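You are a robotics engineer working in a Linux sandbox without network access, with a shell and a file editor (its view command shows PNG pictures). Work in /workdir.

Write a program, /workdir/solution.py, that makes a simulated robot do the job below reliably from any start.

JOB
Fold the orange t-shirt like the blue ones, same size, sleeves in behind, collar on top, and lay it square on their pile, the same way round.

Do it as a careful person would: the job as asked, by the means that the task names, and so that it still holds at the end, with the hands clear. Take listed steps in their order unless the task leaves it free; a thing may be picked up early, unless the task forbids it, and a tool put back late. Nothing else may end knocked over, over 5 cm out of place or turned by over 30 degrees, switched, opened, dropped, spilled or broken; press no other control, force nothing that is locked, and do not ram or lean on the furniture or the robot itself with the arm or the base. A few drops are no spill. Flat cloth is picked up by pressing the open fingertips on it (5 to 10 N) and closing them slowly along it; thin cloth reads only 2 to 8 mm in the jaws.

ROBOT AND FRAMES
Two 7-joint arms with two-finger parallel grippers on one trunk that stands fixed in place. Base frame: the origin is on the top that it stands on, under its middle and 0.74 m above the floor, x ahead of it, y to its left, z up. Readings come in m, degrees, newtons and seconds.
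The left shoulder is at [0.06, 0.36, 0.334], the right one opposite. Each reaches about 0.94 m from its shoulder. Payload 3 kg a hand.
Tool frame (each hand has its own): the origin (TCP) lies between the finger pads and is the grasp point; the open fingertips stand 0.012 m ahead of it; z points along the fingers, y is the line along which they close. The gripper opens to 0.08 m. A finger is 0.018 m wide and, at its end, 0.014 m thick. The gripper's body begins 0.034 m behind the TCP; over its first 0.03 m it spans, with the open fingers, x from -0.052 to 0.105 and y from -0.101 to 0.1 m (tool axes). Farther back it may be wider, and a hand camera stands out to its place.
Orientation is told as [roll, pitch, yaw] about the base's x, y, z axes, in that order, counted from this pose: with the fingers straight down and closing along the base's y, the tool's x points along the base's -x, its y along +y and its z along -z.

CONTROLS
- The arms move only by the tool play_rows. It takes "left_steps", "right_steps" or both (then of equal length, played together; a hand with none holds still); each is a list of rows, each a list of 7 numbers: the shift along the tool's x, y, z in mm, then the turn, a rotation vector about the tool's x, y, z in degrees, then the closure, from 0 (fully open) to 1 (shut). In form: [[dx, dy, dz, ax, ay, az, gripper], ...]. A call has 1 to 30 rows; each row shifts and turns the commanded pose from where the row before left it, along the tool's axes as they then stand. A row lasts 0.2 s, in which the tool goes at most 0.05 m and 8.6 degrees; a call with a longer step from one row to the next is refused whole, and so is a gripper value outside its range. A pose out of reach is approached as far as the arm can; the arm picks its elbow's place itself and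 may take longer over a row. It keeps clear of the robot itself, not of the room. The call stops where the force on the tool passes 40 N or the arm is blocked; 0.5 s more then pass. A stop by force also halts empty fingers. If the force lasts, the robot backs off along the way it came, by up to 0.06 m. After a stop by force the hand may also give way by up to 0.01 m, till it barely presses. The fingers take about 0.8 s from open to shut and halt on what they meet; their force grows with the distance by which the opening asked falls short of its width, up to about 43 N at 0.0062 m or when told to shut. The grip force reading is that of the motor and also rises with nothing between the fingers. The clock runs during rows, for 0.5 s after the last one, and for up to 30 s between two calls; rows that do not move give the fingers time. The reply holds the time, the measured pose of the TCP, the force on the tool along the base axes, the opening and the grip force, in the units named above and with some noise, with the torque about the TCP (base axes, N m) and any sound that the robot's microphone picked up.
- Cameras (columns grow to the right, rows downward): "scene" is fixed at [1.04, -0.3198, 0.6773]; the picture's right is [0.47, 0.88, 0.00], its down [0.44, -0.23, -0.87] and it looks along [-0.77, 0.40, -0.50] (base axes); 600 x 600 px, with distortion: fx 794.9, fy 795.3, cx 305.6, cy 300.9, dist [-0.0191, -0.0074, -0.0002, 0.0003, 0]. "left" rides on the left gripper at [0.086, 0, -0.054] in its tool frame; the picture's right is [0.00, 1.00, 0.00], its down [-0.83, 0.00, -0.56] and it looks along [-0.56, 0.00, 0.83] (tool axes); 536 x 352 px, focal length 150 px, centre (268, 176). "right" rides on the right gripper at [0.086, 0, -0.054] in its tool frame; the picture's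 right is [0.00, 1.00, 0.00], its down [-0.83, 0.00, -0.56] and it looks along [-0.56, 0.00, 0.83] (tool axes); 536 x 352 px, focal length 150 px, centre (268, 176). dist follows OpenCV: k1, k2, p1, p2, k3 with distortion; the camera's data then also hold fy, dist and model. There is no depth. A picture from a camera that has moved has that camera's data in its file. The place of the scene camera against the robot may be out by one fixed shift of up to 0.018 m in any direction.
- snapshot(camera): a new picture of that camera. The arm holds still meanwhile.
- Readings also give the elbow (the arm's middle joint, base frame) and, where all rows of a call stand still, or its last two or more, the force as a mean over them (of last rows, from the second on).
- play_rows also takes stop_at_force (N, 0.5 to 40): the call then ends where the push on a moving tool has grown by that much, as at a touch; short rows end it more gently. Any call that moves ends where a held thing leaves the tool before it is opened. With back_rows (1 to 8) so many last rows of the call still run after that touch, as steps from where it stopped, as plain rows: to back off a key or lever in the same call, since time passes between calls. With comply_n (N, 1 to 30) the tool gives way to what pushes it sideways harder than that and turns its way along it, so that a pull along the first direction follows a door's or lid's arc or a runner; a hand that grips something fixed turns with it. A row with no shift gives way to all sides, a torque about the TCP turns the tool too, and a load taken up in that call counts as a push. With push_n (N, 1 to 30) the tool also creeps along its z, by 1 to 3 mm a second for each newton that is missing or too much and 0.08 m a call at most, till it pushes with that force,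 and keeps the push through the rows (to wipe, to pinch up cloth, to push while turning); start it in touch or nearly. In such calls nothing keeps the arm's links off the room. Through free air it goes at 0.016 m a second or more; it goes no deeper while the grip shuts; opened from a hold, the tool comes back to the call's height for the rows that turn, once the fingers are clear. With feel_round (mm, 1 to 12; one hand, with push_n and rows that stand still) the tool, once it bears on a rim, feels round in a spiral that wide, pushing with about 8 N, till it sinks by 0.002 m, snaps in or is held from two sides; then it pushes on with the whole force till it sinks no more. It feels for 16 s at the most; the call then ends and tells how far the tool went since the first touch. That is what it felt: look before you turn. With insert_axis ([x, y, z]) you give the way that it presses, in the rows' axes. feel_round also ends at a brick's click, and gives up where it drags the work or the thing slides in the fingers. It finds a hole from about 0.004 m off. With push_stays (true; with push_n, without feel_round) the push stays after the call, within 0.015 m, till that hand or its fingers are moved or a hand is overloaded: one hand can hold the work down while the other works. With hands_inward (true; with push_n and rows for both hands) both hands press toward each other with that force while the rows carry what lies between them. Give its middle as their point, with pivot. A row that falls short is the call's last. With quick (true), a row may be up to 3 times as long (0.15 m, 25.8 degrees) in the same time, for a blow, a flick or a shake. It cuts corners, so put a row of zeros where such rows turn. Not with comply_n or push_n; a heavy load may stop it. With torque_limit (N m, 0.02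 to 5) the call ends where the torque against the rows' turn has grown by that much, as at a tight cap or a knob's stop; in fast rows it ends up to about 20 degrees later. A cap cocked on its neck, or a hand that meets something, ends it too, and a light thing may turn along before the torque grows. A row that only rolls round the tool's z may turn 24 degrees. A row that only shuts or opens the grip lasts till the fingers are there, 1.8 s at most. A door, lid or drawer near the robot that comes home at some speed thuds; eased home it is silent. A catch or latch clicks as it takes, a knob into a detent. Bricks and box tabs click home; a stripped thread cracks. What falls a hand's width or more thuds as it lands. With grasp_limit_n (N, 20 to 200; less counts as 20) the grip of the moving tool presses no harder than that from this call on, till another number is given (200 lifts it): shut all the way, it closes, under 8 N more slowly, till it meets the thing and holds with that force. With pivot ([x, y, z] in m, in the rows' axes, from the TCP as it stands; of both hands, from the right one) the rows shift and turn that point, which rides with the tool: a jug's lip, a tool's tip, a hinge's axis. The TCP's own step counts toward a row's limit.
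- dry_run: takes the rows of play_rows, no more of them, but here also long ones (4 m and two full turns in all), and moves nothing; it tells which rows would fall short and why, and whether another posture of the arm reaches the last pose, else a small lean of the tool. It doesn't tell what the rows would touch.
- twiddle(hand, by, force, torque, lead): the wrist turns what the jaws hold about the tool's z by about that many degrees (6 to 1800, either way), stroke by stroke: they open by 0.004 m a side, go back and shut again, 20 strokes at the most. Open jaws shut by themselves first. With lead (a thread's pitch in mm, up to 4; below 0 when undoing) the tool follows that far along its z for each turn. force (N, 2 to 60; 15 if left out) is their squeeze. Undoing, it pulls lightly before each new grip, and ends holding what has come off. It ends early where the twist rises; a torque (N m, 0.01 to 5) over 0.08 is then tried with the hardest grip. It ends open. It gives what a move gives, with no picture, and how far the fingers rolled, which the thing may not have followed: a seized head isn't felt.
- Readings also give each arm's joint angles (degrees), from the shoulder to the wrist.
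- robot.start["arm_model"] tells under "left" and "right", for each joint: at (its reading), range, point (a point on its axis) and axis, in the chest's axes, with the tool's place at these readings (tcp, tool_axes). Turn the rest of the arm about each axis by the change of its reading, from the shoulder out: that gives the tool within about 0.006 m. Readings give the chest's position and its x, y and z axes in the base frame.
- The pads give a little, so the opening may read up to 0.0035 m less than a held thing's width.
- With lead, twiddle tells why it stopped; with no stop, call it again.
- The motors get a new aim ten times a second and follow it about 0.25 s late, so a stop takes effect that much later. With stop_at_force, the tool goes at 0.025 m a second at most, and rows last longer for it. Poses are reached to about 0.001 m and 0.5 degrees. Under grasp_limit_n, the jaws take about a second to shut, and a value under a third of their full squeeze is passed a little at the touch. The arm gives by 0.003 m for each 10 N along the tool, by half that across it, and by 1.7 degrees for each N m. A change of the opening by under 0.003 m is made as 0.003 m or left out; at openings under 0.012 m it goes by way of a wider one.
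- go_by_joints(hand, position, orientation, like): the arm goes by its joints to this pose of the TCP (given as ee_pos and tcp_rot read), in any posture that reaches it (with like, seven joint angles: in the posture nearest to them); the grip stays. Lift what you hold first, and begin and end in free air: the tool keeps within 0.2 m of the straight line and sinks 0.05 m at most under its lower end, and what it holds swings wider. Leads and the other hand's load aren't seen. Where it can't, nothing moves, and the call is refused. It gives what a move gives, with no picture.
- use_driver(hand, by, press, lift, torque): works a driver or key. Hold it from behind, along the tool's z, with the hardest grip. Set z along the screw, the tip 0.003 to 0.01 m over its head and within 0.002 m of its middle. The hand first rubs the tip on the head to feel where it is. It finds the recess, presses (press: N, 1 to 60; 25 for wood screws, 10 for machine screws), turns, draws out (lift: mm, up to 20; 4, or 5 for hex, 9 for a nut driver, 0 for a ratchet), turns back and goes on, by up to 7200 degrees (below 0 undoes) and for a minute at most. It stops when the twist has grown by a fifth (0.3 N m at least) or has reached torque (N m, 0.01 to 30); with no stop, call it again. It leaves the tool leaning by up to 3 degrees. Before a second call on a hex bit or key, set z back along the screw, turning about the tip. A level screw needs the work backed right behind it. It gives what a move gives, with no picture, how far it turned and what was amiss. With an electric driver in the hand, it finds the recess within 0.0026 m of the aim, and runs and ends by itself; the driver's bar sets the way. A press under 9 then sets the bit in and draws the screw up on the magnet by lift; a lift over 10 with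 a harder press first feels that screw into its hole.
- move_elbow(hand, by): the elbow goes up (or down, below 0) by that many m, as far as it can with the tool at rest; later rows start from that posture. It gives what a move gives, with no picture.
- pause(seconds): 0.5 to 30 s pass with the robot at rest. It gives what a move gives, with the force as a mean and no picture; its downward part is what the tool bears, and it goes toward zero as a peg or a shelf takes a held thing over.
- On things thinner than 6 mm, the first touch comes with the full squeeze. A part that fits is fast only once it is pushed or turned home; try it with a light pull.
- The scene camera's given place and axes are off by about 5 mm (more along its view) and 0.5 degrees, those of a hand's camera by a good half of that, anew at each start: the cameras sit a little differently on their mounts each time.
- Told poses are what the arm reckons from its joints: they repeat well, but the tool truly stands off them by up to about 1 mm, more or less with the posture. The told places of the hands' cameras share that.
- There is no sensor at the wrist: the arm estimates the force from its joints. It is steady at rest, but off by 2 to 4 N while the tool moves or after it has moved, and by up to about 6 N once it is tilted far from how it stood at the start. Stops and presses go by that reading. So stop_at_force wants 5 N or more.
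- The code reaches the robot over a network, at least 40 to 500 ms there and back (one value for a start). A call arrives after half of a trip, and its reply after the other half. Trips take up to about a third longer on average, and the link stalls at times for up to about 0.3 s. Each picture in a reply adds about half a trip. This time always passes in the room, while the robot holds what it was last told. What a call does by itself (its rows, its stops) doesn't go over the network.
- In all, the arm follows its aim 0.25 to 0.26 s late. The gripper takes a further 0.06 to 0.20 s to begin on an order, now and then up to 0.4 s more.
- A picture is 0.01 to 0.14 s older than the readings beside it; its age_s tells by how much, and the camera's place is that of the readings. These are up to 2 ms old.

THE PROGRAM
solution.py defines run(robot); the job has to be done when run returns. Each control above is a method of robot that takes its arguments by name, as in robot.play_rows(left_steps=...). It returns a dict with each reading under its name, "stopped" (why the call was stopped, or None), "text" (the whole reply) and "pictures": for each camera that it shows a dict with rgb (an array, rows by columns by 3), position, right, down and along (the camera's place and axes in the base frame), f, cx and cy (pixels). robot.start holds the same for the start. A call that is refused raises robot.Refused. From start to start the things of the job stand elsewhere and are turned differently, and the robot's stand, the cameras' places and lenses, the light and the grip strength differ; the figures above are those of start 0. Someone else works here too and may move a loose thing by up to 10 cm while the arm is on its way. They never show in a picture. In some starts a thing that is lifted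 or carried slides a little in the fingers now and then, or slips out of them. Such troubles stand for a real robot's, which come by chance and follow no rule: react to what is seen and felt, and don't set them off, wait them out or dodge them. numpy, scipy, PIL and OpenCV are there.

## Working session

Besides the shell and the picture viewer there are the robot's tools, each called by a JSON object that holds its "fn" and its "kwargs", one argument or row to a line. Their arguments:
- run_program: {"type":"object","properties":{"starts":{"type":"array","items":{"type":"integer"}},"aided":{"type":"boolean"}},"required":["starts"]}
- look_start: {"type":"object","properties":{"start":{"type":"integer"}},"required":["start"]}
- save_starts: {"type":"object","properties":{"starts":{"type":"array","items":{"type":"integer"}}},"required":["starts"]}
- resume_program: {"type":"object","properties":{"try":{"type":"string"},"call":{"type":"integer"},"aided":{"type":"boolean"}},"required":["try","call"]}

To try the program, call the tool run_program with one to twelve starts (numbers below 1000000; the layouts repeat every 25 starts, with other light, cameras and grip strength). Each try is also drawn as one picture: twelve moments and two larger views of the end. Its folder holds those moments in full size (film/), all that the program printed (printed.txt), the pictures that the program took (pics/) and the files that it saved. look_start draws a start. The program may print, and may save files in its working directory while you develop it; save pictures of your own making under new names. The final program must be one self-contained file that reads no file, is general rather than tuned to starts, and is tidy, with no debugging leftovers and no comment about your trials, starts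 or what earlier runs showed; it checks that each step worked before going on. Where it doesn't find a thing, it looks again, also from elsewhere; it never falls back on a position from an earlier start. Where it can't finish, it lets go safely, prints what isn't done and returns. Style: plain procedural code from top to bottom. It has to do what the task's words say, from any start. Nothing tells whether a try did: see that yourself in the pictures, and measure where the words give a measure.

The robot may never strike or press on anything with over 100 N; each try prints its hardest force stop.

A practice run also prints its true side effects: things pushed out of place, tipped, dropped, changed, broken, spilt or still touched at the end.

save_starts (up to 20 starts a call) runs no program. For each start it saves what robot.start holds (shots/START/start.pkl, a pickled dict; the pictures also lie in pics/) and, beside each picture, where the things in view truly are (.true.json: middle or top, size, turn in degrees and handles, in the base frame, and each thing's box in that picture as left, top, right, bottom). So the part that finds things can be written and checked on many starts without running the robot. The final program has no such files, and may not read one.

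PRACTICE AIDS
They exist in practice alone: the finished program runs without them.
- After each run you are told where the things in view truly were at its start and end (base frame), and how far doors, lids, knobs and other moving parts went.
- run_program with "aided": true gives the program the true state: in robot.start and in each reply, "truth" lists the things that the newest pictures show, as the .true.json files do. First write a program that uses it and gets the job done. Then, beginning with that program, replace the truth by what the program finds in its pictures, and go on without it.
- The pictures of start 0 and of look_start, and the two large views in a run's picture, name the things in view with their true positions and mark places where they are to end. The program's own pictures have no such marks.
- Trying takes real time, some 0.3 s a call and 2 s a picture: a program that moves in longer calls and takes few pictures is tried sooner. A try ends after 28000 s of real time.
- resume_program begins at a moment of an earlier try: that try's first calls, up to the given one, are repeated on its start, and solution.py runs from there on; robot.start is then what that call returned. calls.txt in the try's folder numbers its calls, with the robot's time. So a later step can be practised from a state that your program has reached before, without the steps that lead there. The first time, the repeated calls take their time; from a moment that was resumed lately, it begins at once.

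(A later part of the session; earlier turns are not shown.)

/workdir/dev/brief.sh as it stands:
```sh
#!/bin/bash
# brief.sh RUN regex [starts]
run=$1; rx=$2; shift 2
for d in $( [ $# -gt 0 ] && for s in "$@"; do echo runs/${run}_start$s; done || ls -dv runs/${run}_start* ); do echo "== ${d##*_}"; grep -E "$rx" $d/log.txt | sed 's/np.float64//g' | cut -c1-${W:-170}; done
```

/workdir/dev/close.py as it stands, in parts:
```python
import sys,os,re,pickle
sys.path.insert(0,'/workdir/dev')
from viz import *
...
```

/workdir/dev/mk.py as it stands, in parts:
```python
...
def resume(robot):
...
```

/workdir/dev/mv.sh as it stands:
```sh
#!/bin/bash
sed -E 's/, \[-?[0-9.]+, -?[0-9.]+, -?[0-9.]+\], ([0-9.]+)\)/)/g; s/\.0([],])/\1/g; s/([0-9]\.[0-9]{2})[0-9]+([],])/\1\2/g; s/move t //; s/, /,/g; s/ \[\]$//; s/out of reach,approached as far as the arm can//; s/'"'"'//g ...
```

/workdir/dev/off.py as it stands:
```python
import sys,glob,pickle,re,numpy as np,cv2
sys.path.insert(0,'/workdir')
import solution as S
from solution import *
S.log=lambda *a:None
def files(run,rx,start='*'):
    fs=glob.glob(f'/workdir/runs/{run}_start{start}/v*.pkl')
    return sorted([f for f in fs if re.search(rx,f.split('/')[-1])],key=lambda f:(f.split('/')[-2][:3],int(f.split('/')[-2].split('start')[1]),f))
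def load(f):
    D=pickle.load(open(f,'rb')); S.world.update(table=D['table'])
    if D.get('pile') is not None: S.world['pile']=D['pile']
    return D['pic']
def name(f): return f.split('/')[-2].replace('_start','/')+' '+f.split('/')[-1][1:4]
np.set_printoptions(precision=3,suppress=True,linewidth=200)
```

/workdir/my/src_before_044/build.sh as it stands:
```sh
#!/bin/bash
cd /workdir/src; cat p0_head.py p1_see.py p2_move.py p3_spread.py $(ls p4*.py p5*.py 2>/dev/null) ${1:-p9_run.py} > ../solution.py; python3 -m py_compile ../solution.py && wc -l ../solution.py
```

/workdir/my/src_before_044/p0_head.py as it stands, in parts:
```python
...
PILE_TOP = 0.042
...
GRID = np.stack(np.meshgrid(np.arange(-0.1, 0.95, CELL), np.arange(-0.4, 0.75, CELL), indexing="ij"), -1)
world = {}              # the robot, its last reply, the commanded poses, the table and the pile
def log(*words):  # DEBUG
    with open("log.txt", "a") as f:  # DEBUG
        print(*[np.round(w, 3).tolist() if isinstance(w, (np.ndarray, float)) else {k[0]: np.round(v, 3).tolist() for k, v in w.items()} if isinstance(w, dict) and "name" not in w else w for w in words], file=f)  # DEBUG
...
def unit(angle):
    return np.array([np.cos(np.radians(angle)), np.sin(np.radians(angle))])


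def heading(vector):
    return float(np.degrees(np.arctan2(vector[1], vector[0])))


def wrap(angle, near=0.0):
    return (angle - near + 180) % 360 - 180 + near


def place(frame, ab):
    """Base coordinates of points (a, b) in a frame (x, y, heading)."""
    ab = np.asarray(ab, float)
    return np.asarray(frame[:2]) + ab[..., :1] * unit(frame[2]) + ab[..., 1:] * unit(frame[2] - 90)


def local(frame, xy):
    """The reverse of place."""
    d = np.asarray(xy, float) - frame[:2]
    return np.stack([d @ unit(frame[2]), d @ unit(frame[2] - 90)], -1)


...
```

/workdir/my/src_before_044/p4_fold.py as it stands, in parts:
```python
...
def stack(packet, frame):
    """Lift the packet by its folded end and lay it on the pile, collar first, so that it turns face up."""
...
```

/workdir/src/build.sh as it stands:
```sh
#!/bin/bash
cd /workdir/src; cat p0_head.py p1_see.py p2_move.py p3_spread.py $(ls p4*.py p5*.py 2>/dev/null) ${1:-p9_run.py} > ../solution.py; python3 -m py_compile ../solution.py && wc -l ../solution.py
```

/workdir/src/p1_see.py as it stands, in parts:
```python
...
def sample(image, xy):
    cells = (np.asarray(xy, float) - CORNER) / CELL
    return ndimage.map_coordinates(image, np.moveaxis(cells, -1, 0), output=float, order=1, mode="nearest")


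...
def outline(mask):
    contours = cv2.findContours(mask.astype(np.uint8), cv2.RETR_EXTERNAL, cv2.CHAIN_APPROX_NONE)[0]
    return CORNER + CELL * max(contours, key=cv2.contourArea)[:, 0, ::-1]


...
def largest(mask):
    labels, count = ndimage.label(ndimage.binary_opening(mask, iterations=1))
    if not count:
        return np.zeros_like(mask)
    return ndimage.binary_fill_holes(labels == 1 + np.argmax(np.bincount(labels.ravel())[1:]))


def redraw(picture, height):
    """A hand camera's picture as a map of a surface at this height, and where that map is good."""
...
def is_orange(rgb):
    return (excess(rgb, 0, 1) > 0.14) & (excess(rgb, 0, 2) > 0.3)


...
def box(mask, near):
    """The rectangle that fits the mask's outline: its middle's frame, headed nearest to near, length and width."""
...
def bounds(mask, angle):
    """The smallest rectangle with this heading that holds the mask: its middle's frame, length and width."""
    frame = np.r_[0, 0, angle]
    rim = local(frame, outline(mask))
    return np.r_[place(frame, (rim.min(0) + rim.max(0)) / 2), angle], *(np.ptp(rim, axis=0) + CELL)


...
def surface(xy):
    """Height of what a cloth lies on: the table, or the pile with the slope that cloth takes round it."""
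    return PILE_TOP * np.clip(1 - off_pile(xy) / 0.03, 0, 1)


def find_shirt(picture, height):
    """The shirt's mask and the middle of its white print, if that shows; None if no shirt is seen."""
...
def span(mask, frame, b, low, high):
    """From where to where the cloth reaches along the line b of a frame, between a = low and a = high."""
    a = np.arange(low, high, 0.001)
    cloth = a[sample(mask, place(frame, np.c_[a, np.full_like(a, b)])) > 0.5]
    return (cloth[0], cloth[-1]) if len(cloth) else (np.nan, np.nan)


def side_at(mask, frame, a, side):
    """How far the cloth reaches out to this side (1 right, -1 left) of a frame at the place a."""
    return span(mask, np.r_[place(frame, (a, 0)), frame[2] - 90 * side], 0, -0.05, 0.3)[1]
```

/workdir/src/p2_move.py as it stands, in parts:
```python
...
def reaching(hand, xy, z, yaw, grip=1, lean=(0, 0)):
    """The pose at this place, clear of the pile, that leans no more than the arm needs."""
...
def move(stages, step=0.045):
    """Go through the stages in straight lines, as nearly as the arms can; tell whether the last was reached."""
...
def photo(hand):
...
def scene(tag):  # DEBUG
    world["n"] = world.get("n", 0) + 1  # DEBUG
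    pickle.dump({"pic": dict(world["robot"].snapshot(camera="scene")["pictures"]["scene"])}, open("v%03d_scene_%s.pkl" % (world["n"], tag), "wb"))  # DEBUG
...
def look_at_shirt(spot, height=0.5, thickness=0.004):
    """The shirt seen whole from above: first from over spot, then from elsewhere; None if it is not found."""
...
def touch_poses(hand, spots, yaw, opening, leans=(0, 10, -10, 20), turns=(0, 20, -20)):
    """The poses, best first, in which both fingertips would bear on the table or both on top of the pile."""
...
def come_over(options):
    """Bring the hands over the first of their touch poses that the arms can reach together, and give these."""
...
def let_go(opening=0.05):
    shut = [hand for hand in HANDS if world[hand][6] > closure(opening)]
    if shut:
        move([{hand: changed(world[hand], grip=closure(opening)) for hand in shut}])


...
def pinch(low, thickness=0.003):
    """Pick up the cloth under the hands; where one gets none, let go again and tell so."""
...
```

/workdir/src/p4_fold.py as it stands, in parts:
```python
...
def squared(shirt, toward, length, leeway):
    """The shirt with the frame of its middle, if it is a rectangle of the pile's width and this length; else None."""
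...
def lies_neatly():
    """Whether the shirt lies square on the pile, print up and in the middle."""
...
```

View /workdir/my/b.png

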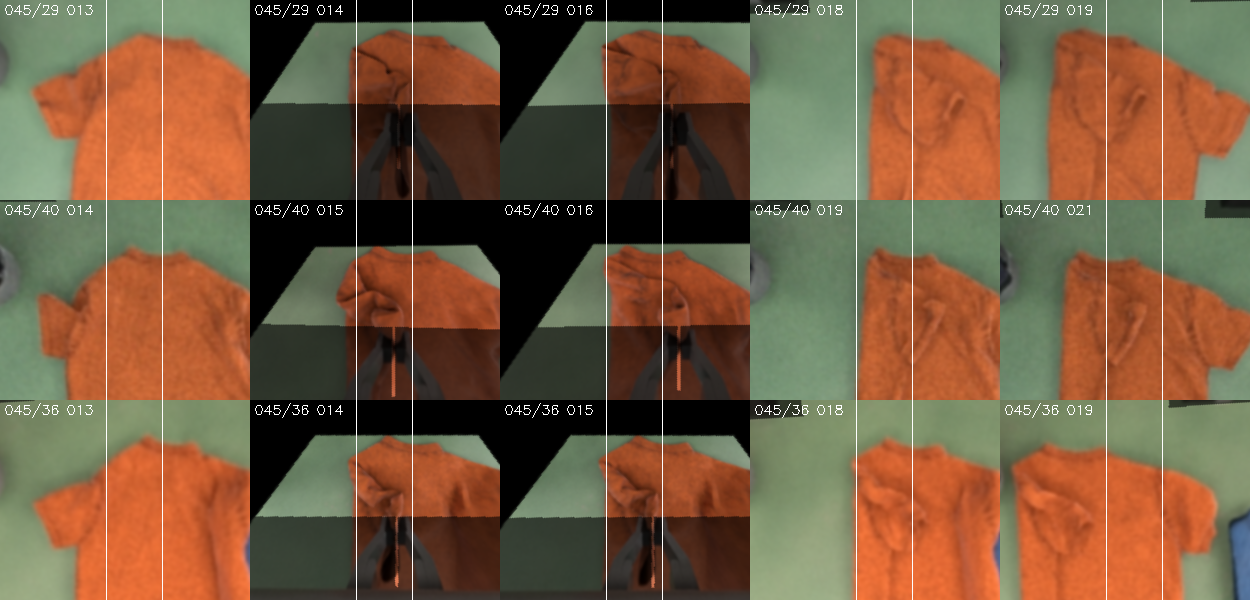

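View /workdir/my/a.png

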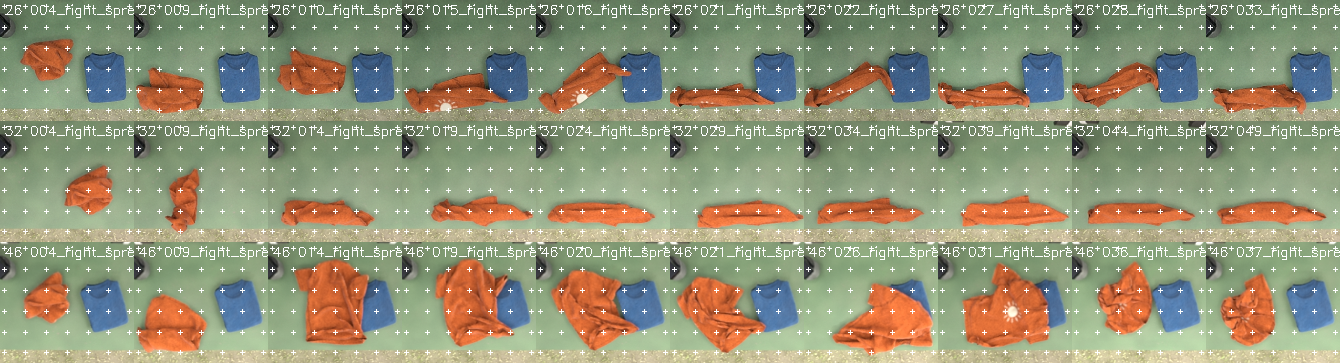

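```bash
cd /workdir; grep -B3 -A3 -m1 "^ABORT" runs/045_start32/log.txt | W=420 dev/mv.sh; echo; grep -B2 -m1 "^ABORT" runs/045_start25/log.txt | W=420 dev/mv.sh; echo; for s in 28 36 42; do grep -B1 "^ABORT" runs/045_start$s/log.txt | W=420 dev/mv.sh; done; echo; W=260 dev/brief.sh 045 '^(choices|spots|lane)' 26 46 | head -32 | sed 's/, /,/g'
```

```text
51.6 (l,[0.42,0.16,0.49],[-135,0,0]) (r,[0.21,-0.04,0.49],[45,0,0]) elb 0.36/0.38 j [7,-26,16,-114] [34,-41,20,4] ap 0.268
pull 0.301 4.93
52.8 (l,[0.43,0.17,0.49],[-135,0,0]) (r,[0.21,-0.05,0.49],[45,0,0]) elb 0.35/0.38 j [7,-26,16,-114] [34,-42,20,4] ap 0.282 [stopped in row 1 (left hand): the held thing left the tool; the commanded pose is now the measured one]
ABORT
lane 0.33 tips 0.317
54.7 (l,[0.40,0.29,0.47],[-135,8,-2]) (r,[0.17,0.06,0.46],[45,0,0]) elb 0.40/0.42 j [5,-33,5,-126] [33,-27,34,17] ap 0.245
56.7 (l,[0.45,0.23,0.35],[-135,0,0]) (r,[0.22,0.01,0.35],[45,0,0]) elb 0.36/0.38 j [6,-26,10,-122] [32,-29,30,8] ap 0.261

39.1 (l,[0.25,0.06,0.02],[-107,3,10]) (r,[0.19,-0.13,0.02],[73,6,19]) elb 0.04/0.05 j [24,21,37,-102] [34,12,23,7] ap 0.173
40.1 (l,[0.25,0.06,0.02],[-107,3,10]) (r,[0.19,-0.13,0.02],[73,6,19]) elb 0.04/0.04 j [24,21,37,-102] [34,12,23,7] ap 0.173 [stopped in row 1 (left hand): the arm was blocked (arm near the other arm); the commanded pose is now the measured one]
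ABORT

167.1 (l,[0.16,0.04,0.09],[-45,7,-7]) (r,[0.29,-0.09,0.11],[135,7,-7]) elb 0.21/0.24 j [31,-1,41,17] [-58,28,90,-64] ap 0.190 [left hand : row 3 (row 3: the arm would meet the other arm; short by 0.024 m and 0.0 degrees)]
ABORT
238.6 (l,[0.25,0.08,0.07],[-133,7,5]) (r,[0.16,-0.01,0.06],[47,-2,-2]) elb 0.16/0.24 j [10,4,47,-106] [-33,-23,123,-22] ap 0.175 ["right hand : row 1 (row 1: the arm would meet the robots body; short by 0.017 m and 0.0 degrees)"]
ABORT
160.3 (l,[0.16,0.04,0.09],[-45,8,-7]) (r,[0.29,-0.09,0.12],[135,8,-7]) elb 0.21/0.24 j [-6,-2,79,12] [-59,27,92,-66] ap 0.190 [left hand : row 3 (row 3: the arm would meet the other arm; short by 0.027 m and 0.0 degrees)]
ABORT
--
236.5 (l,[0.25,0.09,0.07],[-134,9,3]) (r,[0.16,-0.00,0.04],[46,-4,-4]) elb 0.17/0.24 j [0,4,55,-105] [-40,-25,132,-24] ap 0.179 ["right hand : row 1 (row 1: the arm would meet the robots body; short by 0.027 m and 0.0 degrees)"]
ABORT

== start26
choices [0.267,0.172,-0.062,0.276,0.184] [0.247,0.172,-0.062,0.332,0.126] [0.243,0.298,-0.058,0.276,0.184]
spots [0.172,-0.062] [0.276,0.184] tips {'l': [0.275,0.162,0.016,-92.917,-1.018,-19.974,0.312],'r': [0.19,-0.025,0.015,67.083,-3.894,-9.211,0.312]}
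lane 0.16 tips 0.256
choices [0.322,0.232,-0.24,0.408,0.03] [0.32,0.196,-0.21,0.408,0.03] [0.32,0.196,-0.21,0.46,-0.03]
spots [0.232,-0.24] [0.408,0.03] tips None
choices [0.331,0.19,-0.156,0.382,0.114] [0.315,0.382,0.114,0.16,-0.11] [0.315,0.19,-0.156,0.436,0.04]
spots [0.19,-0.156] [0.382,0.114] tips {'l': [0.359,0.104,0.014,-125.417,-0.0,-0.0,0.312],'r': [0.202,-0.139,0.016,54.583,11.59,16.299,0.312]}
lane 0.254 tips 0.469
choices [0.475,0.214,-0.226,0.568,0.09] [0.448,0.568,0.09,0.222,-0.194] [0.446,0.28,-0.25,0.568,0.09]
spots [0.214,-0.226] [0.568,0.09] tips None
choices [0.447,0.236,-0.248,0.448,0.146] [0.427,0.3,-0.254,0.448,0.146] [0.388,0.354,-0.23,0.448,0.146]
spots [0.236,-0.248] [0.448,0.146] tips None
spots [0.3,-0.254] [0.448,0.146] tips {'l': [0.432,0.13,0.056,-110.304,-0.0,-0.0,0.312],'r': [0.307,-0.223,0.016,69.696,6.94,18.757,0.312]}
lane 0.257 tips 0.474
choices [0.498,0.222,-0.27,0.578,0.078] [0.454,0.578,0.078,0.212,-0.19] [0.446,0.28,-0.254,0.578,0.078]
spots [0.222,-0.27] [0.578,0.078] tips None
choices [0.425,0.246,-0.274,0.496,0.07] [0.421,0.246,-0.274,0.414,0.112] [0.398,0.246,-0.274,0.364,0.106]
spots [0.246,-0.274] [0.496,0.07] tips None
spots [0.246,-0.274] [0.414,0.112] tips None
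spots [0.246,-0.274] [0.364,0.106] tips None
spots [0.212,-0.2] [0.496,0.07] tips None
spots [0.212,-0.2] [0.414,0.112] tips {'l': [0.395,0.087,0.014,-122.92,-0.0,-0.0,0.312],'r': [0.243,-0.183,0.016,57.08,10.869,16.789,0.312]}
lane 0.193 tips 0.345
choices [0.449,0.176,-0.214,0.558,0.022] [0.43,0.558,0.022,0.184,-0.19] [0.428,0.176,-0.214,0.508,0.056]
spots [0.176,-0.214] [0.558,0.022] tips None
choices [0.403,0.19,-0.222,0.418,0.11] [0.402,0.19,-0.222,0.472,0.064] [0.388,0.19,-0.222,0.384,0.114]
spots [0.19,-0.222] [0.418,0.11] tips None
spots [0.19,-0.222] [0.472,0.064] tips None
spots [0.19,-0.222] [0.384,0.114] tips None
spots [0.252,-0.24] [0.418,0.11] tips {'l': [0.396,0.075,0.014,-115.374,-0.0,-0.0,0.312],'r': [0.28,-0.219,0.016,64.626,8.571,18.071,0.312]}
lane 0.196 tips 0.351
```

```bash
cd /workdir; FLOW=1 SEL=1:2 WIN=-0.02,0.58,-0.45,0.03 python3 dev/sheet.py 045 'spread' 0.0025 4; cp my/a.png my/b.png;  FLOW=1 SEL=2:4 WIN=0.05,0.6,-0.42,0.13 python3 dev/sheet.py 045 'spread' 0.002 4 46 33
```

```text
(no output)
```

View /workdir/my/b.png

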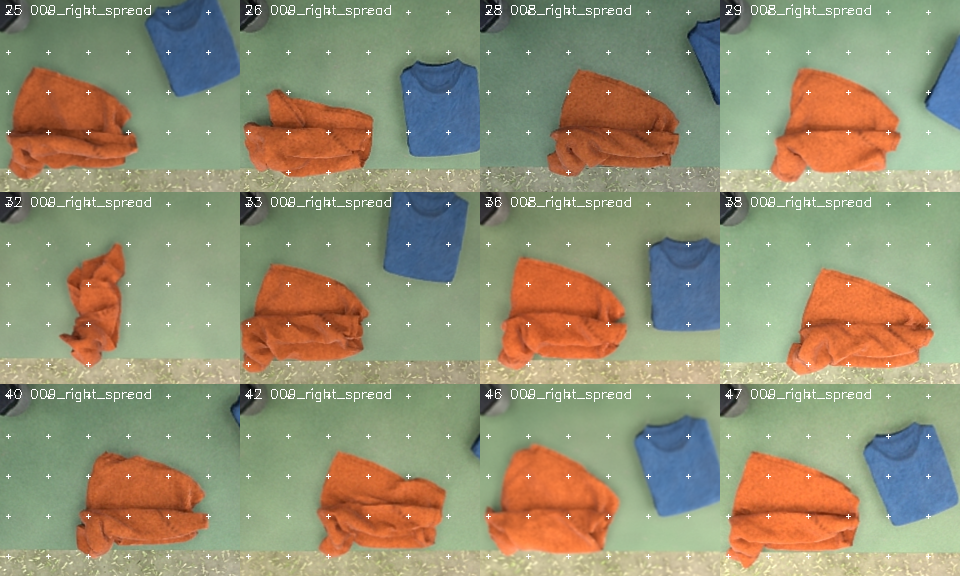

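View /workdir/my/a.png

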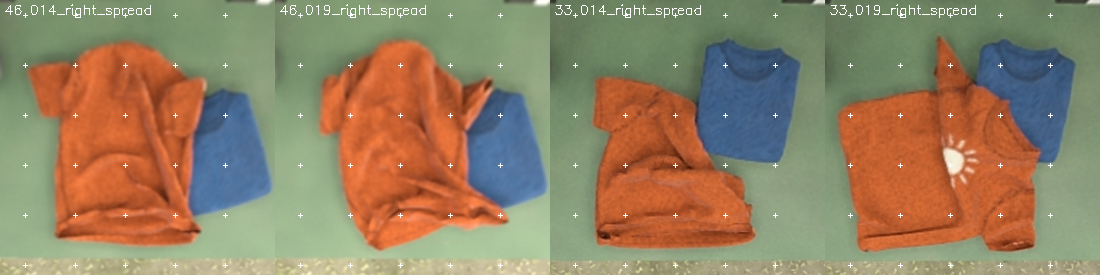

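```bash
cd /workdir; cat > src/x6.py <<'E'
def half1(strip):
    frame, length, _ = bounds(strip["mask"], strip["frame"][2])
    frame = strip["frame"]
    low_end, top = span(strip["mask"], frame, 0, -0.26, 0)[0], local(frame, outline(strip["mask"]))[:, 0].max()
    b = np.mean([side * side_at(strip["mask"], frame, low_end + 0.03, side) for side in (1, -1)])
    if ACROSS:
        low = come_over({"right": touch_poses("right", [place(frame, (low_end + 0.02, b))], frame[2], OPEN, (0,), (0,))})
    else:
        low = come_over({"right": touch_poses("right", [place(frame, (low_end + 0.003, b))], frame[2] - 90, OPEN, (0,), (0,))})
    pinch(low, 0.005)
    pose = low["right"]
    goal = place(frame, (top - (0.045 if ACROSS else 0.03), 0))
    radius = np.linalg.norm(goal - pose[:2]) / 2
    stages = [{"right": reaching("right", pose[:2] + (goal - pose[:2]) * (1 - np.cos(np.pi * s)) / 2, pose[2] + s * (0.035 - pose[2]) + 0.72 * radius * np.sin(np.pi * s), pose[3])} for s in np.linspace(0, 1, 13)[1:]]
    move(stages[:6]); scene("s_up"); move(stages[6:])
    let_go(OPEN)
    world["tag"] = "s_packet"
    packet = look_at_shirt(place(frame, (0.1, 0)), 0.38, 0.015)
    return squared(packet, frame[2], 0.2, 0.1) or dict(packet, frame=box(packet["mask"], frame[2])[0])

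def transfer1(packet, hand):
    frame = packet["frame"]
    end = span(packet["mask"], frame, 0, -0.26, 0)[0]
    yaw = frame[2] - 90 if hand == "left" else frame[2] + 90
    low = come_over({hand: touch_poses(hand, [place(frame, (end + 0.007, 0))], yaw, 0.06, (0,), (0,))})
    pinch(low, 0.009)
    pile = world["pile"]["frame"].copy(); pile[2] = wrap(pile[2], 135)
    last = yaw - 180 + pile[2] - frame[2]
    xy = low[hand][:2]
    move([{hand: reaching(hand, xy + a * unit(frame[2]), z, yaw)} for a, z in ((0, 0.08), (0.03, 0.17), (0.04, 0.28))])
    move([{hand: reaching(hand, place(pile, (-0.04, 0)), 0.32, last)}])
    way = np.array([(0.125, 0.255), (0.13, 0.225), (0.095, 0.18), (-0.05, 0.055), (-0.087, 0.03)]) + [0, PILE_TOP]
    move([{hand: reaching(hand, place(pile, (way[0][0], 0)), way[0][1], last)}])
    scene("s_over")
    move([{hand: reaching(hand, place(pile, (a, 0)), z, last)} for a, z in way[1:]], step=0.035)
    let_go(0.04)
    lies_neatly()

def run(robot):
    resume(robot)
    world["tag"] = "s0"
    strip = squared(find_shirt(photo("right"), surface(GRID) + 0.008), 135, 0.41, 0.05)
    transfer1(half1(strip), "left")
ACROSS, OPEN = True, 0.06
LAYS = 9
TILT = 30
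SIDE_SHORT = 0.016
LINE_IN = 0.004
HALF_SHORT = 0.005
E
python3 dev/mk.py 045_start42 strip x6.py
```

```text
1142 ../solution.py
/workdir/runs/045_start42/v026_right_strip.pkl call 145
```

{"fn": "resume_program", "kwargs": {
  "try": "runs/045_start42",
  "call": 145
}}

```text
start 42: the program ran to its end; ended at 281 s after 39 calls; force stops 0; side effects: none; picture: runs/046_start42/film.png
truly, at the start (base frame, m): orange t-shirt middle [0.31, 0.085, 0.026], its own corners (two of the hem, then the upper outer ends) [[0.305, 0.104, 0.001], [0.279, 0.042, 0.001], [0.264, 0.003, 0.005], [0.329, 0.182, 0.001]], the middle of its top edge [0.219, 0.016, 0.001], 24% lying open; folded blue t-shirt middle [0.537, 0.408, 0.031], turned 16.0 degrees; folded blue t-shirt middle [0.54, 0.415, 0.01], turned 13.0 degrees
truly, at the end (base frame, m): orange t-shirt middle [0.54, 0.405, 0.063], its own corners (two of the hem, then the upper outer ends) [[0.46, 0.483, 0.047], [0.57, 0.469, 0.044], [0.51, 0.428, 0.063], [0.582, 0.401, 0.056]], the middle of its top edge [0.507, 0.53, 0.032], 24% lying open; folded blue t-shirt middle [0.537, 0.408, 0.031], turned 16.0 degrees; folded blue t-shirt middle [0.54, 0.415, 0.01], turned 13.0 degrees
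```

```bash
cd /workdir; W=200 dev/brief.sh 046 '^(box|END|ABORT)'; FLOW=1 H=0.17 python3 dev/close.py 046 's_|end' 330 4
```

```text
== start42
box [0.255, 0.011, 137.334] 0.402 0.166 out 0.011 in -0.021 [0.42, 0.175]
box [0.185, 0.079, 132.007] 0.201 0.166 out 0.011 in -0.021 [0.216, 0.18]
END proud [0.017, -0.001, -0.014, -0.001] box [0.012, 0.0] 0.624 0.213 0.176 out 0.01 print [-0.031, 0.008]
```

View /workdir/my/a.png

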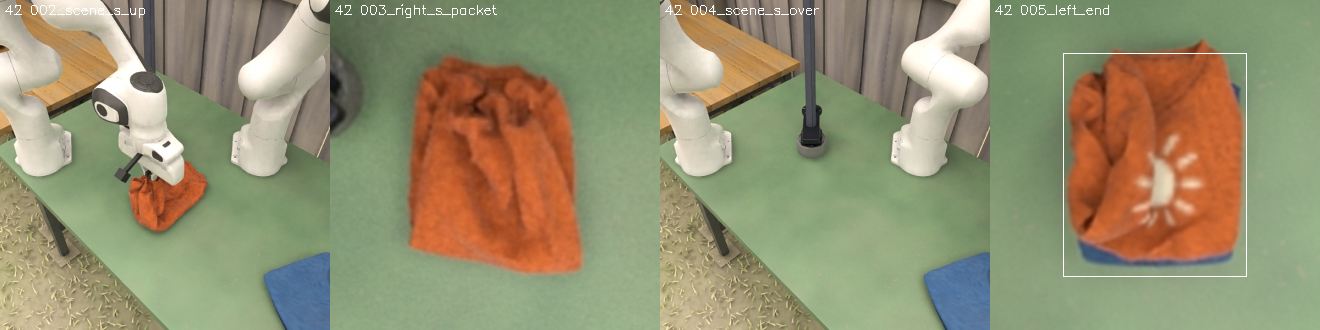

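```bash
cd /workdir; cat > /tmp/t.py <<'E'
import sys,json; sys.path.insert(0,'/workdir/dev')
from off import *
import ast
ims=[]
for run,s in (('045',28),('045',36),('045',38),('045',42),('044',35)):
    f=files(run,'raw_up',s)[0]; d=f.rsplit('/',1)[0]
    L=open(d+'/log.txt').read().split('\n')
    h=ast.literal_eval([l for l in L if l.startswith('half')][0][5:])
    sp=load(files(run,'strip',s)[-1]); strip=find_shirt(sp,0.008)
    l,r=np.array(h['l'][:2]),np.array(h['r'][:2]); hem=np.r_[(l+r)/2,heading(l-r)+90]
    up=load(f); rgb,seen=redraw(up,0.008)
    cloth=largest(is_orange(rgb)&seen&(np.abs(local(hem,GRID)[...,1])<0.17))
    for m in (strip['mask'],cloth):
        top=local(hem,GRID[m])[:,0].max()
        e=np.array([[side_at(m,hem,top-k,sd) for sd in (1,-1)] for k in (0.04,0.08,0.12,0.16,0.2)])
        print(s,'top %.3f'%top,'mid',(e[:,0]-e[:,1])/2,'w',e.sum(1))
    col=[]
    for p,z in ((sp,0.008),(up,0.008),(load(files(run,'packet',s)[-1]),0.015)):
        rgb,seen=redraw(p,z)
        ab=np.stack(np.meshgrid(np.arange(0.45,-0.04,-0.002),np.arange(-0.125,0.125,0.002),indexing='ij'),-1)
        im=np.dstack([sample(rgb[...,k],place(hem,ab)) for k in (2,1,0)]).astype(np.uint8).copy()
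        for b in (-0.085,0.085): im[:,int((b+0.125)/0.002)]=255
        cv2.putText(im,str(s),(4,14),0,0.45,(255,255,255),1); col.append(im)
    ims.append(np.hstack(col))
ims.append(ims[0]*0)
cv2.imwrite('/workdir/my/b.png',np.vstack([np.hstack(ims[:3]),np.hstack(ims[3:])]))
E
python3 /tmp/t.py
```

```text
28 top 0.405 mid [0.    0.003 0.001 0.002 0.001] w [0.168 0.185 0.181 0.177 0.175]
28 top 0.289 mid [-0.011 -0.004 -0.005 -0.007 -0.043] w [0.18  0.184 0.186 0.191 0.254]
36 top 0.406 mid [-0.004  0.001  0.    -0.001 -0.001] w [0.183 0.189 0.19  0.187 0.19 ]
36 top 0.279 mid [-0.009  0.001  0.002  0.001 -0.042] w [0.19  0.184 0.185 0.184 0.254]
38 top 0.428 mid [-0.007 -0.003 -0.004 -0.004 -0.006] w [0.15  0.16  0.161 0.162 0.166]
38 top 0.323 mid [-0.019 -0.018 -0.022 -0.023 -0.055] w [0.153 0.164 0.176 0.169 0.23 ]
42 top 0.405 mid [-0.001  0.002  0.001 -0.001  0.   ] w [0.138 0.154 0.161 0.16  0.166]
42 top 0.286 mid [-0.01  -0.011 -0.01  -0.049 -0.051] w [0.14  0.16  0.164 0.24  0.238]
35 top 0.407 mid [ 0.     0.     0.001  0.    -0.001] w [0.148 0.16  0.165 0.168 0.168]
35 top 0.285 mid [-0.003  0.003  0.008  0.01  -0.034] w [0.153 0.162 0.169 0.17  0.23 ]
```

View /workdir/my/b.png

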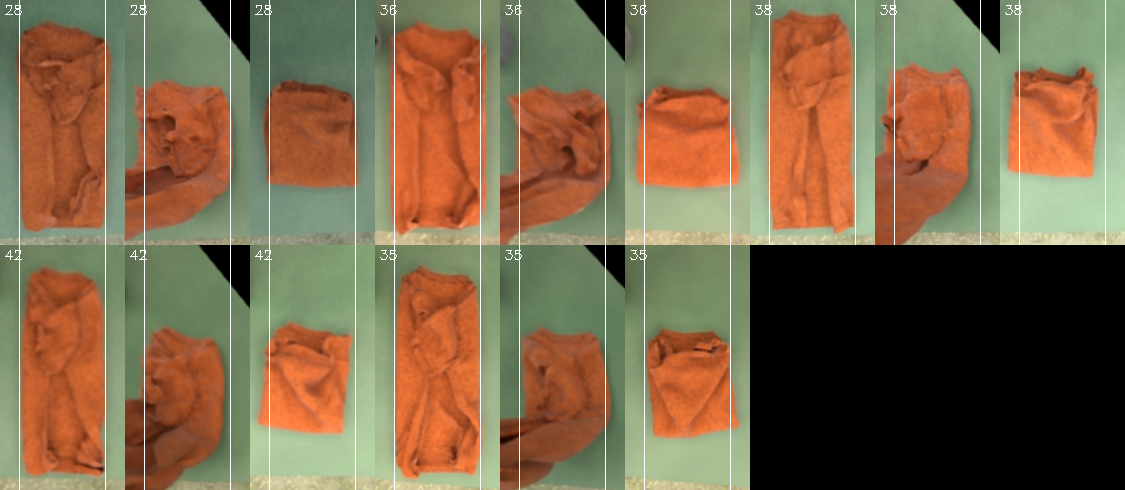

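```bash
cd /workdir; wc -l src/*.py; cat src/build.sh; cat src/p0_head.py src/p1_see.py
```

```text
   68 src/_exp.py
   77 src/p0_head.py
  221 src/p1_see.py
  378 src/p2_move.py
  139 src/p3_spread.py
  259 src/p4_fold.py
   22 src/p9_run.py
   10 src/t_fit.py
   14 src/t_see.py
   20 src/x1.py
   17 src/x2.py
   19 src/x3.py
   23 src/x4.py
   41 src/x5.py
   49 src/x6.py
 1357 total
#!/bin/bash
cd /workdir/src; cat p0_head.py p1_see.py p2_move.py p3_spread.py $(ls p4*.py p5*.py 2>/dev/null) ${1:-p9_run.py} > ../solution.py; python3 -m py_compile ../solution.py && wc -l ../solution.py
"""Spread the orange t-shirt, fold it like the blue ones and lay it on their pile.

Lengths are in metres, angles in degrees. A heading is a direction on the table, counted from the
base's x axis. A place on the shirt is (a, b): a from the hem toward the collar, b to the right.
"""
import itertools
import pickle  # DEBUG

import cv2
import numpy as np
from scipy import ndimage, optimize
from scipy.spatial.transform import Rotation

HANDS = ("left", "right")
SHOULDER = {"left": np.array([0.06, 0.36, 0.334]), "right": np.array([0.06, -0.36, 0.334])}
DOWN = np.diag([-1.0, 1.0, -1.0])
PILE_TOP = 0.042
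APART, FOREARM = 0.172, 0.02

# The underside of a hand in its tool frame, without the fingers: the body and the camera.
UNDERSIDE = np.array([(x, y, -0.034) for x in (-0.05, 0, 0.035) for y in np.linspace(-0.1, 0.1, 7)]
                     + [(x, y, -0.034) for x in (0.07, 0.107) for y in (-0.03, 0.03)])

# Half the outline of the flat shirt, without its sleeve.
HALF_WIDTH, LENGTH = 0.158, 0.43
BODY = np.array([(0, 0), (0, HALF_WIDTH), (0.25, HALF_WIDTH), (0.39, 0.13), (LENGTH, 0.047), (0.415, 0)])

# Pictures are redrawn as maps of the table with square cells.
CELL = 0.002
CORNER = np.array([-0.1, -0.4])
GRID = np.stack(np.meshgrid(np.arange(-0.1, 0.95, CELL), np.arange(-0.4, 0.75, CELL), indexing="ij"), -1)

world = {}              # the robot, its last reply, the commanded poses, the table and the pile


def log(*words):  # DEBUG
    with open("log.txt", "a") as f:  # DEBUG
        print(*[np.round(w, 3).tolist() if isinstance(w, (np.ndarray, float)) else {k[0]: np.round(v, 3).tolist() for k, v in w.items()} if isinstance(w, dict) and "name" not in w else w for w in words], file=f)  # DEBUG
# DEBUG
# DEBUG
# ---------------------------------------------------------------- plane geometry

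def unit(angle):
    return np.array([np.cos(np.radians(angle)), np.sin(np.radians(angle))])


def heading(vector):
    return float(np.degrees(np.arctan2(vector[1], vector[0])))


def wrap(angle, near=0.0):
    return (angle - near + 180) % 360 - 180 + near


def place(frame, ab):
    """Base coordinates of points (a, b) in a frame (x, y, heading)."""
    ab = np.asarray(ab, float)
    return np.asarray(frame[:2]) + ab[..., :1] * unit(frame[2]) + ab[..., 1:] * unit(frame[2] - 90)


def local(frame, xy):
    """The reverse of place."""
    d = np.asarray(xy, float) - frame[:2]
    return np.stack([d @ unit(frame[2]), d @ unit(frame[2] - 90)], -1)


def along_path(points, spacing=0.005):
    points = np.asarray(points, float)
    run = np.r_[0, np.cumsum(np.linalg.norm(np.diff(points, axis=0), axis=1))]
    steps = np.arange(0, run[-1], spacing)
    return np.stack([np.interp(steps, run, points[:, k]) for k in (0, 1)], -1)


def mirrored(half):
    return np.vstack([half, half[::-1] * [1, -1]])


# ---------------------------------------------------------------- pictures as maps

def sample(image, xy):
    cells = (np.asarray(xy, float) - CORNER) / CELL
    return ndimage.map_coordinates(image, np.moveaxis(cells, -1, 0), output=float, order=1, mode="nearest")


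def depth_in(mask):
    """Distance to the mask's border: positive inside it, negative outside."""
    inside, outside = (cv2.distanceTransform(m.astype(np.uint8), cv2.DIST_L2, 5) for m in (mask, ~mask))
    return CELL * np.where(mask, inside - 0.5, 0.5 - outside)


def outline(mask):
    contours = cv2.findContours(mask.astype(np.uint8), cv2.RETR_EXTERNAL, cv2.CHAIN_APPROX_NONE)[0]
    return CORNER + CELL * max(contours, key=cv2.contourArea)[:, 0, ::-1]


def area(mask):
    return mask.sum() * CELL ** 2


def largest(mask):
    labels, count = ndimage.label(ndimage.binary_opening(mask, iterations=1))
    if not count:
        return np.zeros_like(mask)
    return ndimage.binary_fill_holes(labels == 1 + np.argmax(np.bincount(labels.ravel())[1:]))


def redraw(picture, height):
    """A hand camera's picture as a map of a surface at this height, and where that map is good."""
    rays = np.dstack([GRID, np.broadcast_to(height, GRID.shape[:2])]) - picture["position"]
    ahead = np.maximum(rays @ picture["along"], 1e-3)
    column = picture["cx"] + picture["f"] * (rays @ picture["right"]) / ahead
    row = picture["cy"] + picture["f"] * (rays @ picture["down"]) / ahead
    rgb = cv2.remap(np.float32(picture["rgb"]), np.float32(column), np.float32(row), cv2.INTER_LINEAR)
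    aside, low = np.abs(column - picture["cx"]) / picture["f"], (row - picture["cy"]) / picture["f"]
    clear_of_fingers = (low < 0.26) | ((aside < 4.1 * picture["opening"]) & (low < 0.78))
    seen = clear_of_fingers & (row > 1) & (column > 1) & (column < picture["rgb"].shape[1] - 2)
    return cv2.GaussianBlur(rgb, (0, 0), 0.7), seen


def excess(rgb, first, second):
    return (rgb[..., first] - rgb[..., second]) / (rgb[..., first] + rgb[..., second] + 1)


def is_orange(rgb):
    return (excess(rgb, 0, 1) > 0.14) & (excess(rgb, 0, 2) > 0.3)


def is_blue(rgb):
    return (excess(rgb, 2, 0) > 0.16) & (excess(rgb, 2, 1) > 0.04)


def beyond(frame, length, width, xy):
    """Distance from the outline of a rectangle round a frame: positive outside it, negative inside."""
    out = np.abs(local(frame, xy)) - [length / 2, width / 2]
    return np.linalg.norm(np.maximum(out, 0), axis=-1) + np.minimum(out.max(-1), 0)


def box(mask, near):
    """The rectangle that fits the mask's outline: its middle's frame, headed nearest to near, length and width."""
    rim = outline(mask)
    middle, sides, turn = cv2.minAreaRect(np.float32(rim * 1000))
    start = np.r_[np.array(middle) / 1000, turn, np.array(sides) / 1000 - 0.006]
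    fit = optimize.least_squares(lambda x: beyond(x[:3], x[3], x[4], rim), start, loss="soft_l1", f_scale=0.002,
                                 x_scale=[1, 1, 500, 1, 1]).x
    quarters = round((near - fit[2]) / 90)
    length, width = np.roll(fit[3:], quarters) + CELL
    return fit[:3] + [0, 0, 90 * quarters], length, width


def bounds(mask, angle):
    """The smallest rectangle with this heading that holds the mask: its middle's frame, length and width."""
    frame = np.r_[0, 0, angle]
    rim = local(frame, outline(mask))
    return np.r_[place(frame, (rim.min(0) + rim.max(0)) / 2), angle], *(np.ptp(rim, axis=0) + CELL)


# ---------------------------------------------------------------- finding things

def find_table(picture):
    """The frame on the table's front edge that is nearest to the robot, headed across the table."""
    rgb, seen = redraw(picture, 0.0)
    grey = rgb.sum(-1)
    grain = cv2.GaussianBlur(np.abs(grey - cv2.GaussianBlur(grey, (0, 0), 4)), (0, 0), 2) / (grey + 1)
    green = excess(rgb, 1, 0)
    ground = seen & ~ndimage.binary_dilation(is_orange(rgb) | is_blue(rgb), iterations=10)
    along, across = np.arange(-0.3, 0.6, 0.01), np.arange(0.004, 0.03, 0.004)

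    def contrast(edge):
        frame = np.r_[edge[0] * unit(edge[1]), edge[1] + 180]
        inner, outer = (place(frame, np.stack(np.meshgrid(side * across, along), -1)) for side in (1, -1))
        good = (sample(ground, inner) > 0.9) & (sample(ground, outer) > 0.9)
        step = sample(green, inner) - sample(green, outer) + sample(grain, outer) - sample(grain, inner)
        return np.sum(np.clip(step, -0.08, 0.08) * good) / good.size

    rough = max(itertools.product(np.arange(0.25, 0.55, 0.02), range(-70, -19, 5)), key=contrast)
    fine = max(itertools.product(rough[0] + np.arange(-0.02, 0.021, 0.003), rough[1] + np.arange(-4, 4.1)), key=contrast)
    if contrast(fine) < 0.015:
        return None
    return np.r_[fine[0] * unit(fine[1]), fine[1] + 180]


def find_pile(picture):
    """The pile's frame, headed toward its collar, with its length and width; None if not seen whole."""
    rgb, seen = redraw(picture, PILE_TOP - 0.004)
    mask = largest(is_blue(rgb) & seen)
    if area(mask) < 0.02 or (ndimage.binary_dilation(mask, iterations=2) & ~seen).any():
        return None
    frame, length, width = box(mask, 0)
    frame, length, width = bounds(mask, frame[2] + 90 * (width > length))
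    rim = local(frame, outline(mask))
    shade = np.log(rgb.sum(-1) + 1)
    lines = np.abs(cv2.GaussianBlur(shade, (0, 0), 1) - cv2.GaussianBlur(shade, (0, 0), 3))
    inner = (depth_in(mask) > 0.016)
    ab = local(frame, GRID)
    signs = []
    for end in (1, -1):
        reach = [(end * rim[np.abs(np.abs(rim[:, 1]) - b) < 0.008, 0]).max() for b in (0, width / 4)]
        collar = inner & (end * ab[..., 0] > length / 2 - 0.075) & (np.abs(ab[..., 1]) < width / 3)
        signs.append((reach[1] - reach[0]) / 0.006 + np.log(lines[collar].mean()) / 0.4)
        log("pile end", reach[1] - reach[0], lines[collar].mean() * 100)  # DEBUG
    if signs[1] > signs[0]:
        frame[2] += 180
    return {"frame": frame, "length": length + 0.008, "width": width + 0.003}


def off_pile(xy):
    """Distance from the pile's outline: positive outside it, negative on top of it."""
    pile = world["pile"]
    return beyond(pile["frame"], pile["length"], pile["width"], xy)


def surface(xy):
    """Height of what a cloth lies on: the table, or the pile with the slope that cloth takes round it."""
    return PILE_TOP * np.clip(1 - off_pile(xy) / 0.03, 0, 1)


def find_shirt(picture, height):
    """The shirt's mask and the middle of its white print, if that shows; None if no shirt is seen."""
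    rgb, seen = redraw(picture, height)
    orange = is_orange(rgb) & seen & (GRID[..., 0] > -0.04)
    mask = largest(ndimage.binary_closing(orange, iterations=2))
    if area(mask) < 0.008:
        return None
    pale = (rgb[..., 2] > 0.62 * rgb[..., 0]) & (rgb[..., 0] > 0.8 * np.median(rgb[mask & orange, 0]))
    white = pale & (depth_in(mask) > 0.008)
    return {"mask": mask, "print": GRID[white].mean(0) if area(white) > 0.0003 else None, "seen": seen,
            "whole": not (ndimage.binary_dilation(mask, iterations=2) & ~seen).any()}


def fit_flat(mask, turns=range(15, 375, 30), sides=(1, -1)):
    """The frame of the flat shirt that fits the mask best, and the share of its outline that agrees.

    Only the given sides of the shirt are taken to lie open.
    """
    depth = depth_in(mask)
    half = np.vstack([along_path([BODY[0], BODY[1], (0.2, HALF_WIDTH)]), along_path(BODY[3:])])
    edges = np.vstack([(half if side in sides else half[half[:, 1] < 0.06]) * [1, side] for side in (1, -1)])
    armholes = np.vstack([along_path(BODY[2:4]) * [1, side] for side in sides])

    def misfit(x):
        return np.r_[sample(depth, place(x[:3], edges * x[3:])),
                     np.minimum(sample(depth, place(x[:3], armholes * x[3:])), 0), 0.2 * (x[3:] - 1)]

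    middle = GRID[mask].mean(0)
    limits = ([-2, -2, -720, 0.9, 0.9], [2, 2, 720, 1.03, 1.03])
    starts = [np.r_[place(np.r_[middle, turn], (-0.21, -0.04 * sum(sides))), turn, 0.97, 0.98] for turn in turns]
    fits = [optimize.least_squares(misfit, start, bounds=limits, loss="soft_l1", f_scale=0.004,
                                   x_scale=[1, 1, 300, 3, 3], max_nfev=25) for start in starts]
    best = min(fits, key=lambda fit: fit.cost)
    log("flat fit", best.x, float(np.mean(np.abs(best.fun[:len(edges)]) < 0.012)), best.cost * 1000)  # DEBUG
    return np.r_[best.x[:2], best.x[2] % 360], np.mean(np.abs(best.fun[:len(edges)]) < 0.012)


def corners(mask):
    hull = cv2.convexHull(np.float32(outline(mask) * 1000))
    return cv2.approxPolyDP(hull, 8, True)[:, 0].astype(float) / 1000


def hem_score(shirt, first, second):
    """How much the edge between two corners looks like the hem: straight, with the body behind it."""
    width = np.linalg.norm(second - first)
    marks = [] if shirt["print"] is None else [np.linalg.norm(shirt["print"] - c) for c in (first, second)]
    if not 0.22 < width < 0.35 or min(marks, default=1) < 0.21:
        return 0.0
    ab = np.stack(np.meshgrid(np.arange(-0.05, 0.18, 0.005), np.arange(-0.23, 0.23, 0.005)), -1)
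    model = (ab[..., 0] > 0) & (np.abs(ab[..., 1]) < width / 2)
    best = 0.0
    for side, skew in itertools.product((90, -90), (-0.5, -0.25, 0, 0.25, 0.5)):
        frame = np.r_[(first + second) / 2, heading(second - first) + side]
        cloth = sample(shirt["mask"], place(frame, ab + ab[..., :1] * [0, skew])) > 0.5
        best = max(best, (cloth & model).sum() / (cloth | model).sum())
    return best


def pinch_spot(mask, corner, other, inset):
    """Where to close on a corner: a little toward the other one, on the cloth's edge or amid a narrow tip."""
    frame = np.r_[place(np.r_[corner, heading(other - corner)], (inset, 0)), heading(other - corner) + 90]
    low, high = np.nan_to_num(span(mask, frame, 0, -0.045, 0.046))
    shift = (low + high) / 2
    if high > 0.044 and low > -0.03:
        shift = low + inset / 5
    if low < -0.044 and high < 0.03:
        shift = high - inset / 5
    return place(frame, (shift, 0))


def span(mask, frame, b, low, high):
    """From where to where the cloth reaches along the line b of a frame, between a = low and a = high."""
    a = np.arange(low, high, 0.001)
    cloth = a[sample(mask, place(frame, np.c_[a, np.full_like(a, b)])) > 0.5]
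    return (cloth[0], cloth[-1]) if len(cloth) else (np.nan, np.nan)


def side_at(mask, frame, a, side):
    """How far the cloth reaches out to this side (1 right, -1 left) of a frame at the place a."""
    return span(mask, np.r_[place(frame, (a, 0)), frame[2] - 90 * side], 0, -0.05, 0.3)[1]
```

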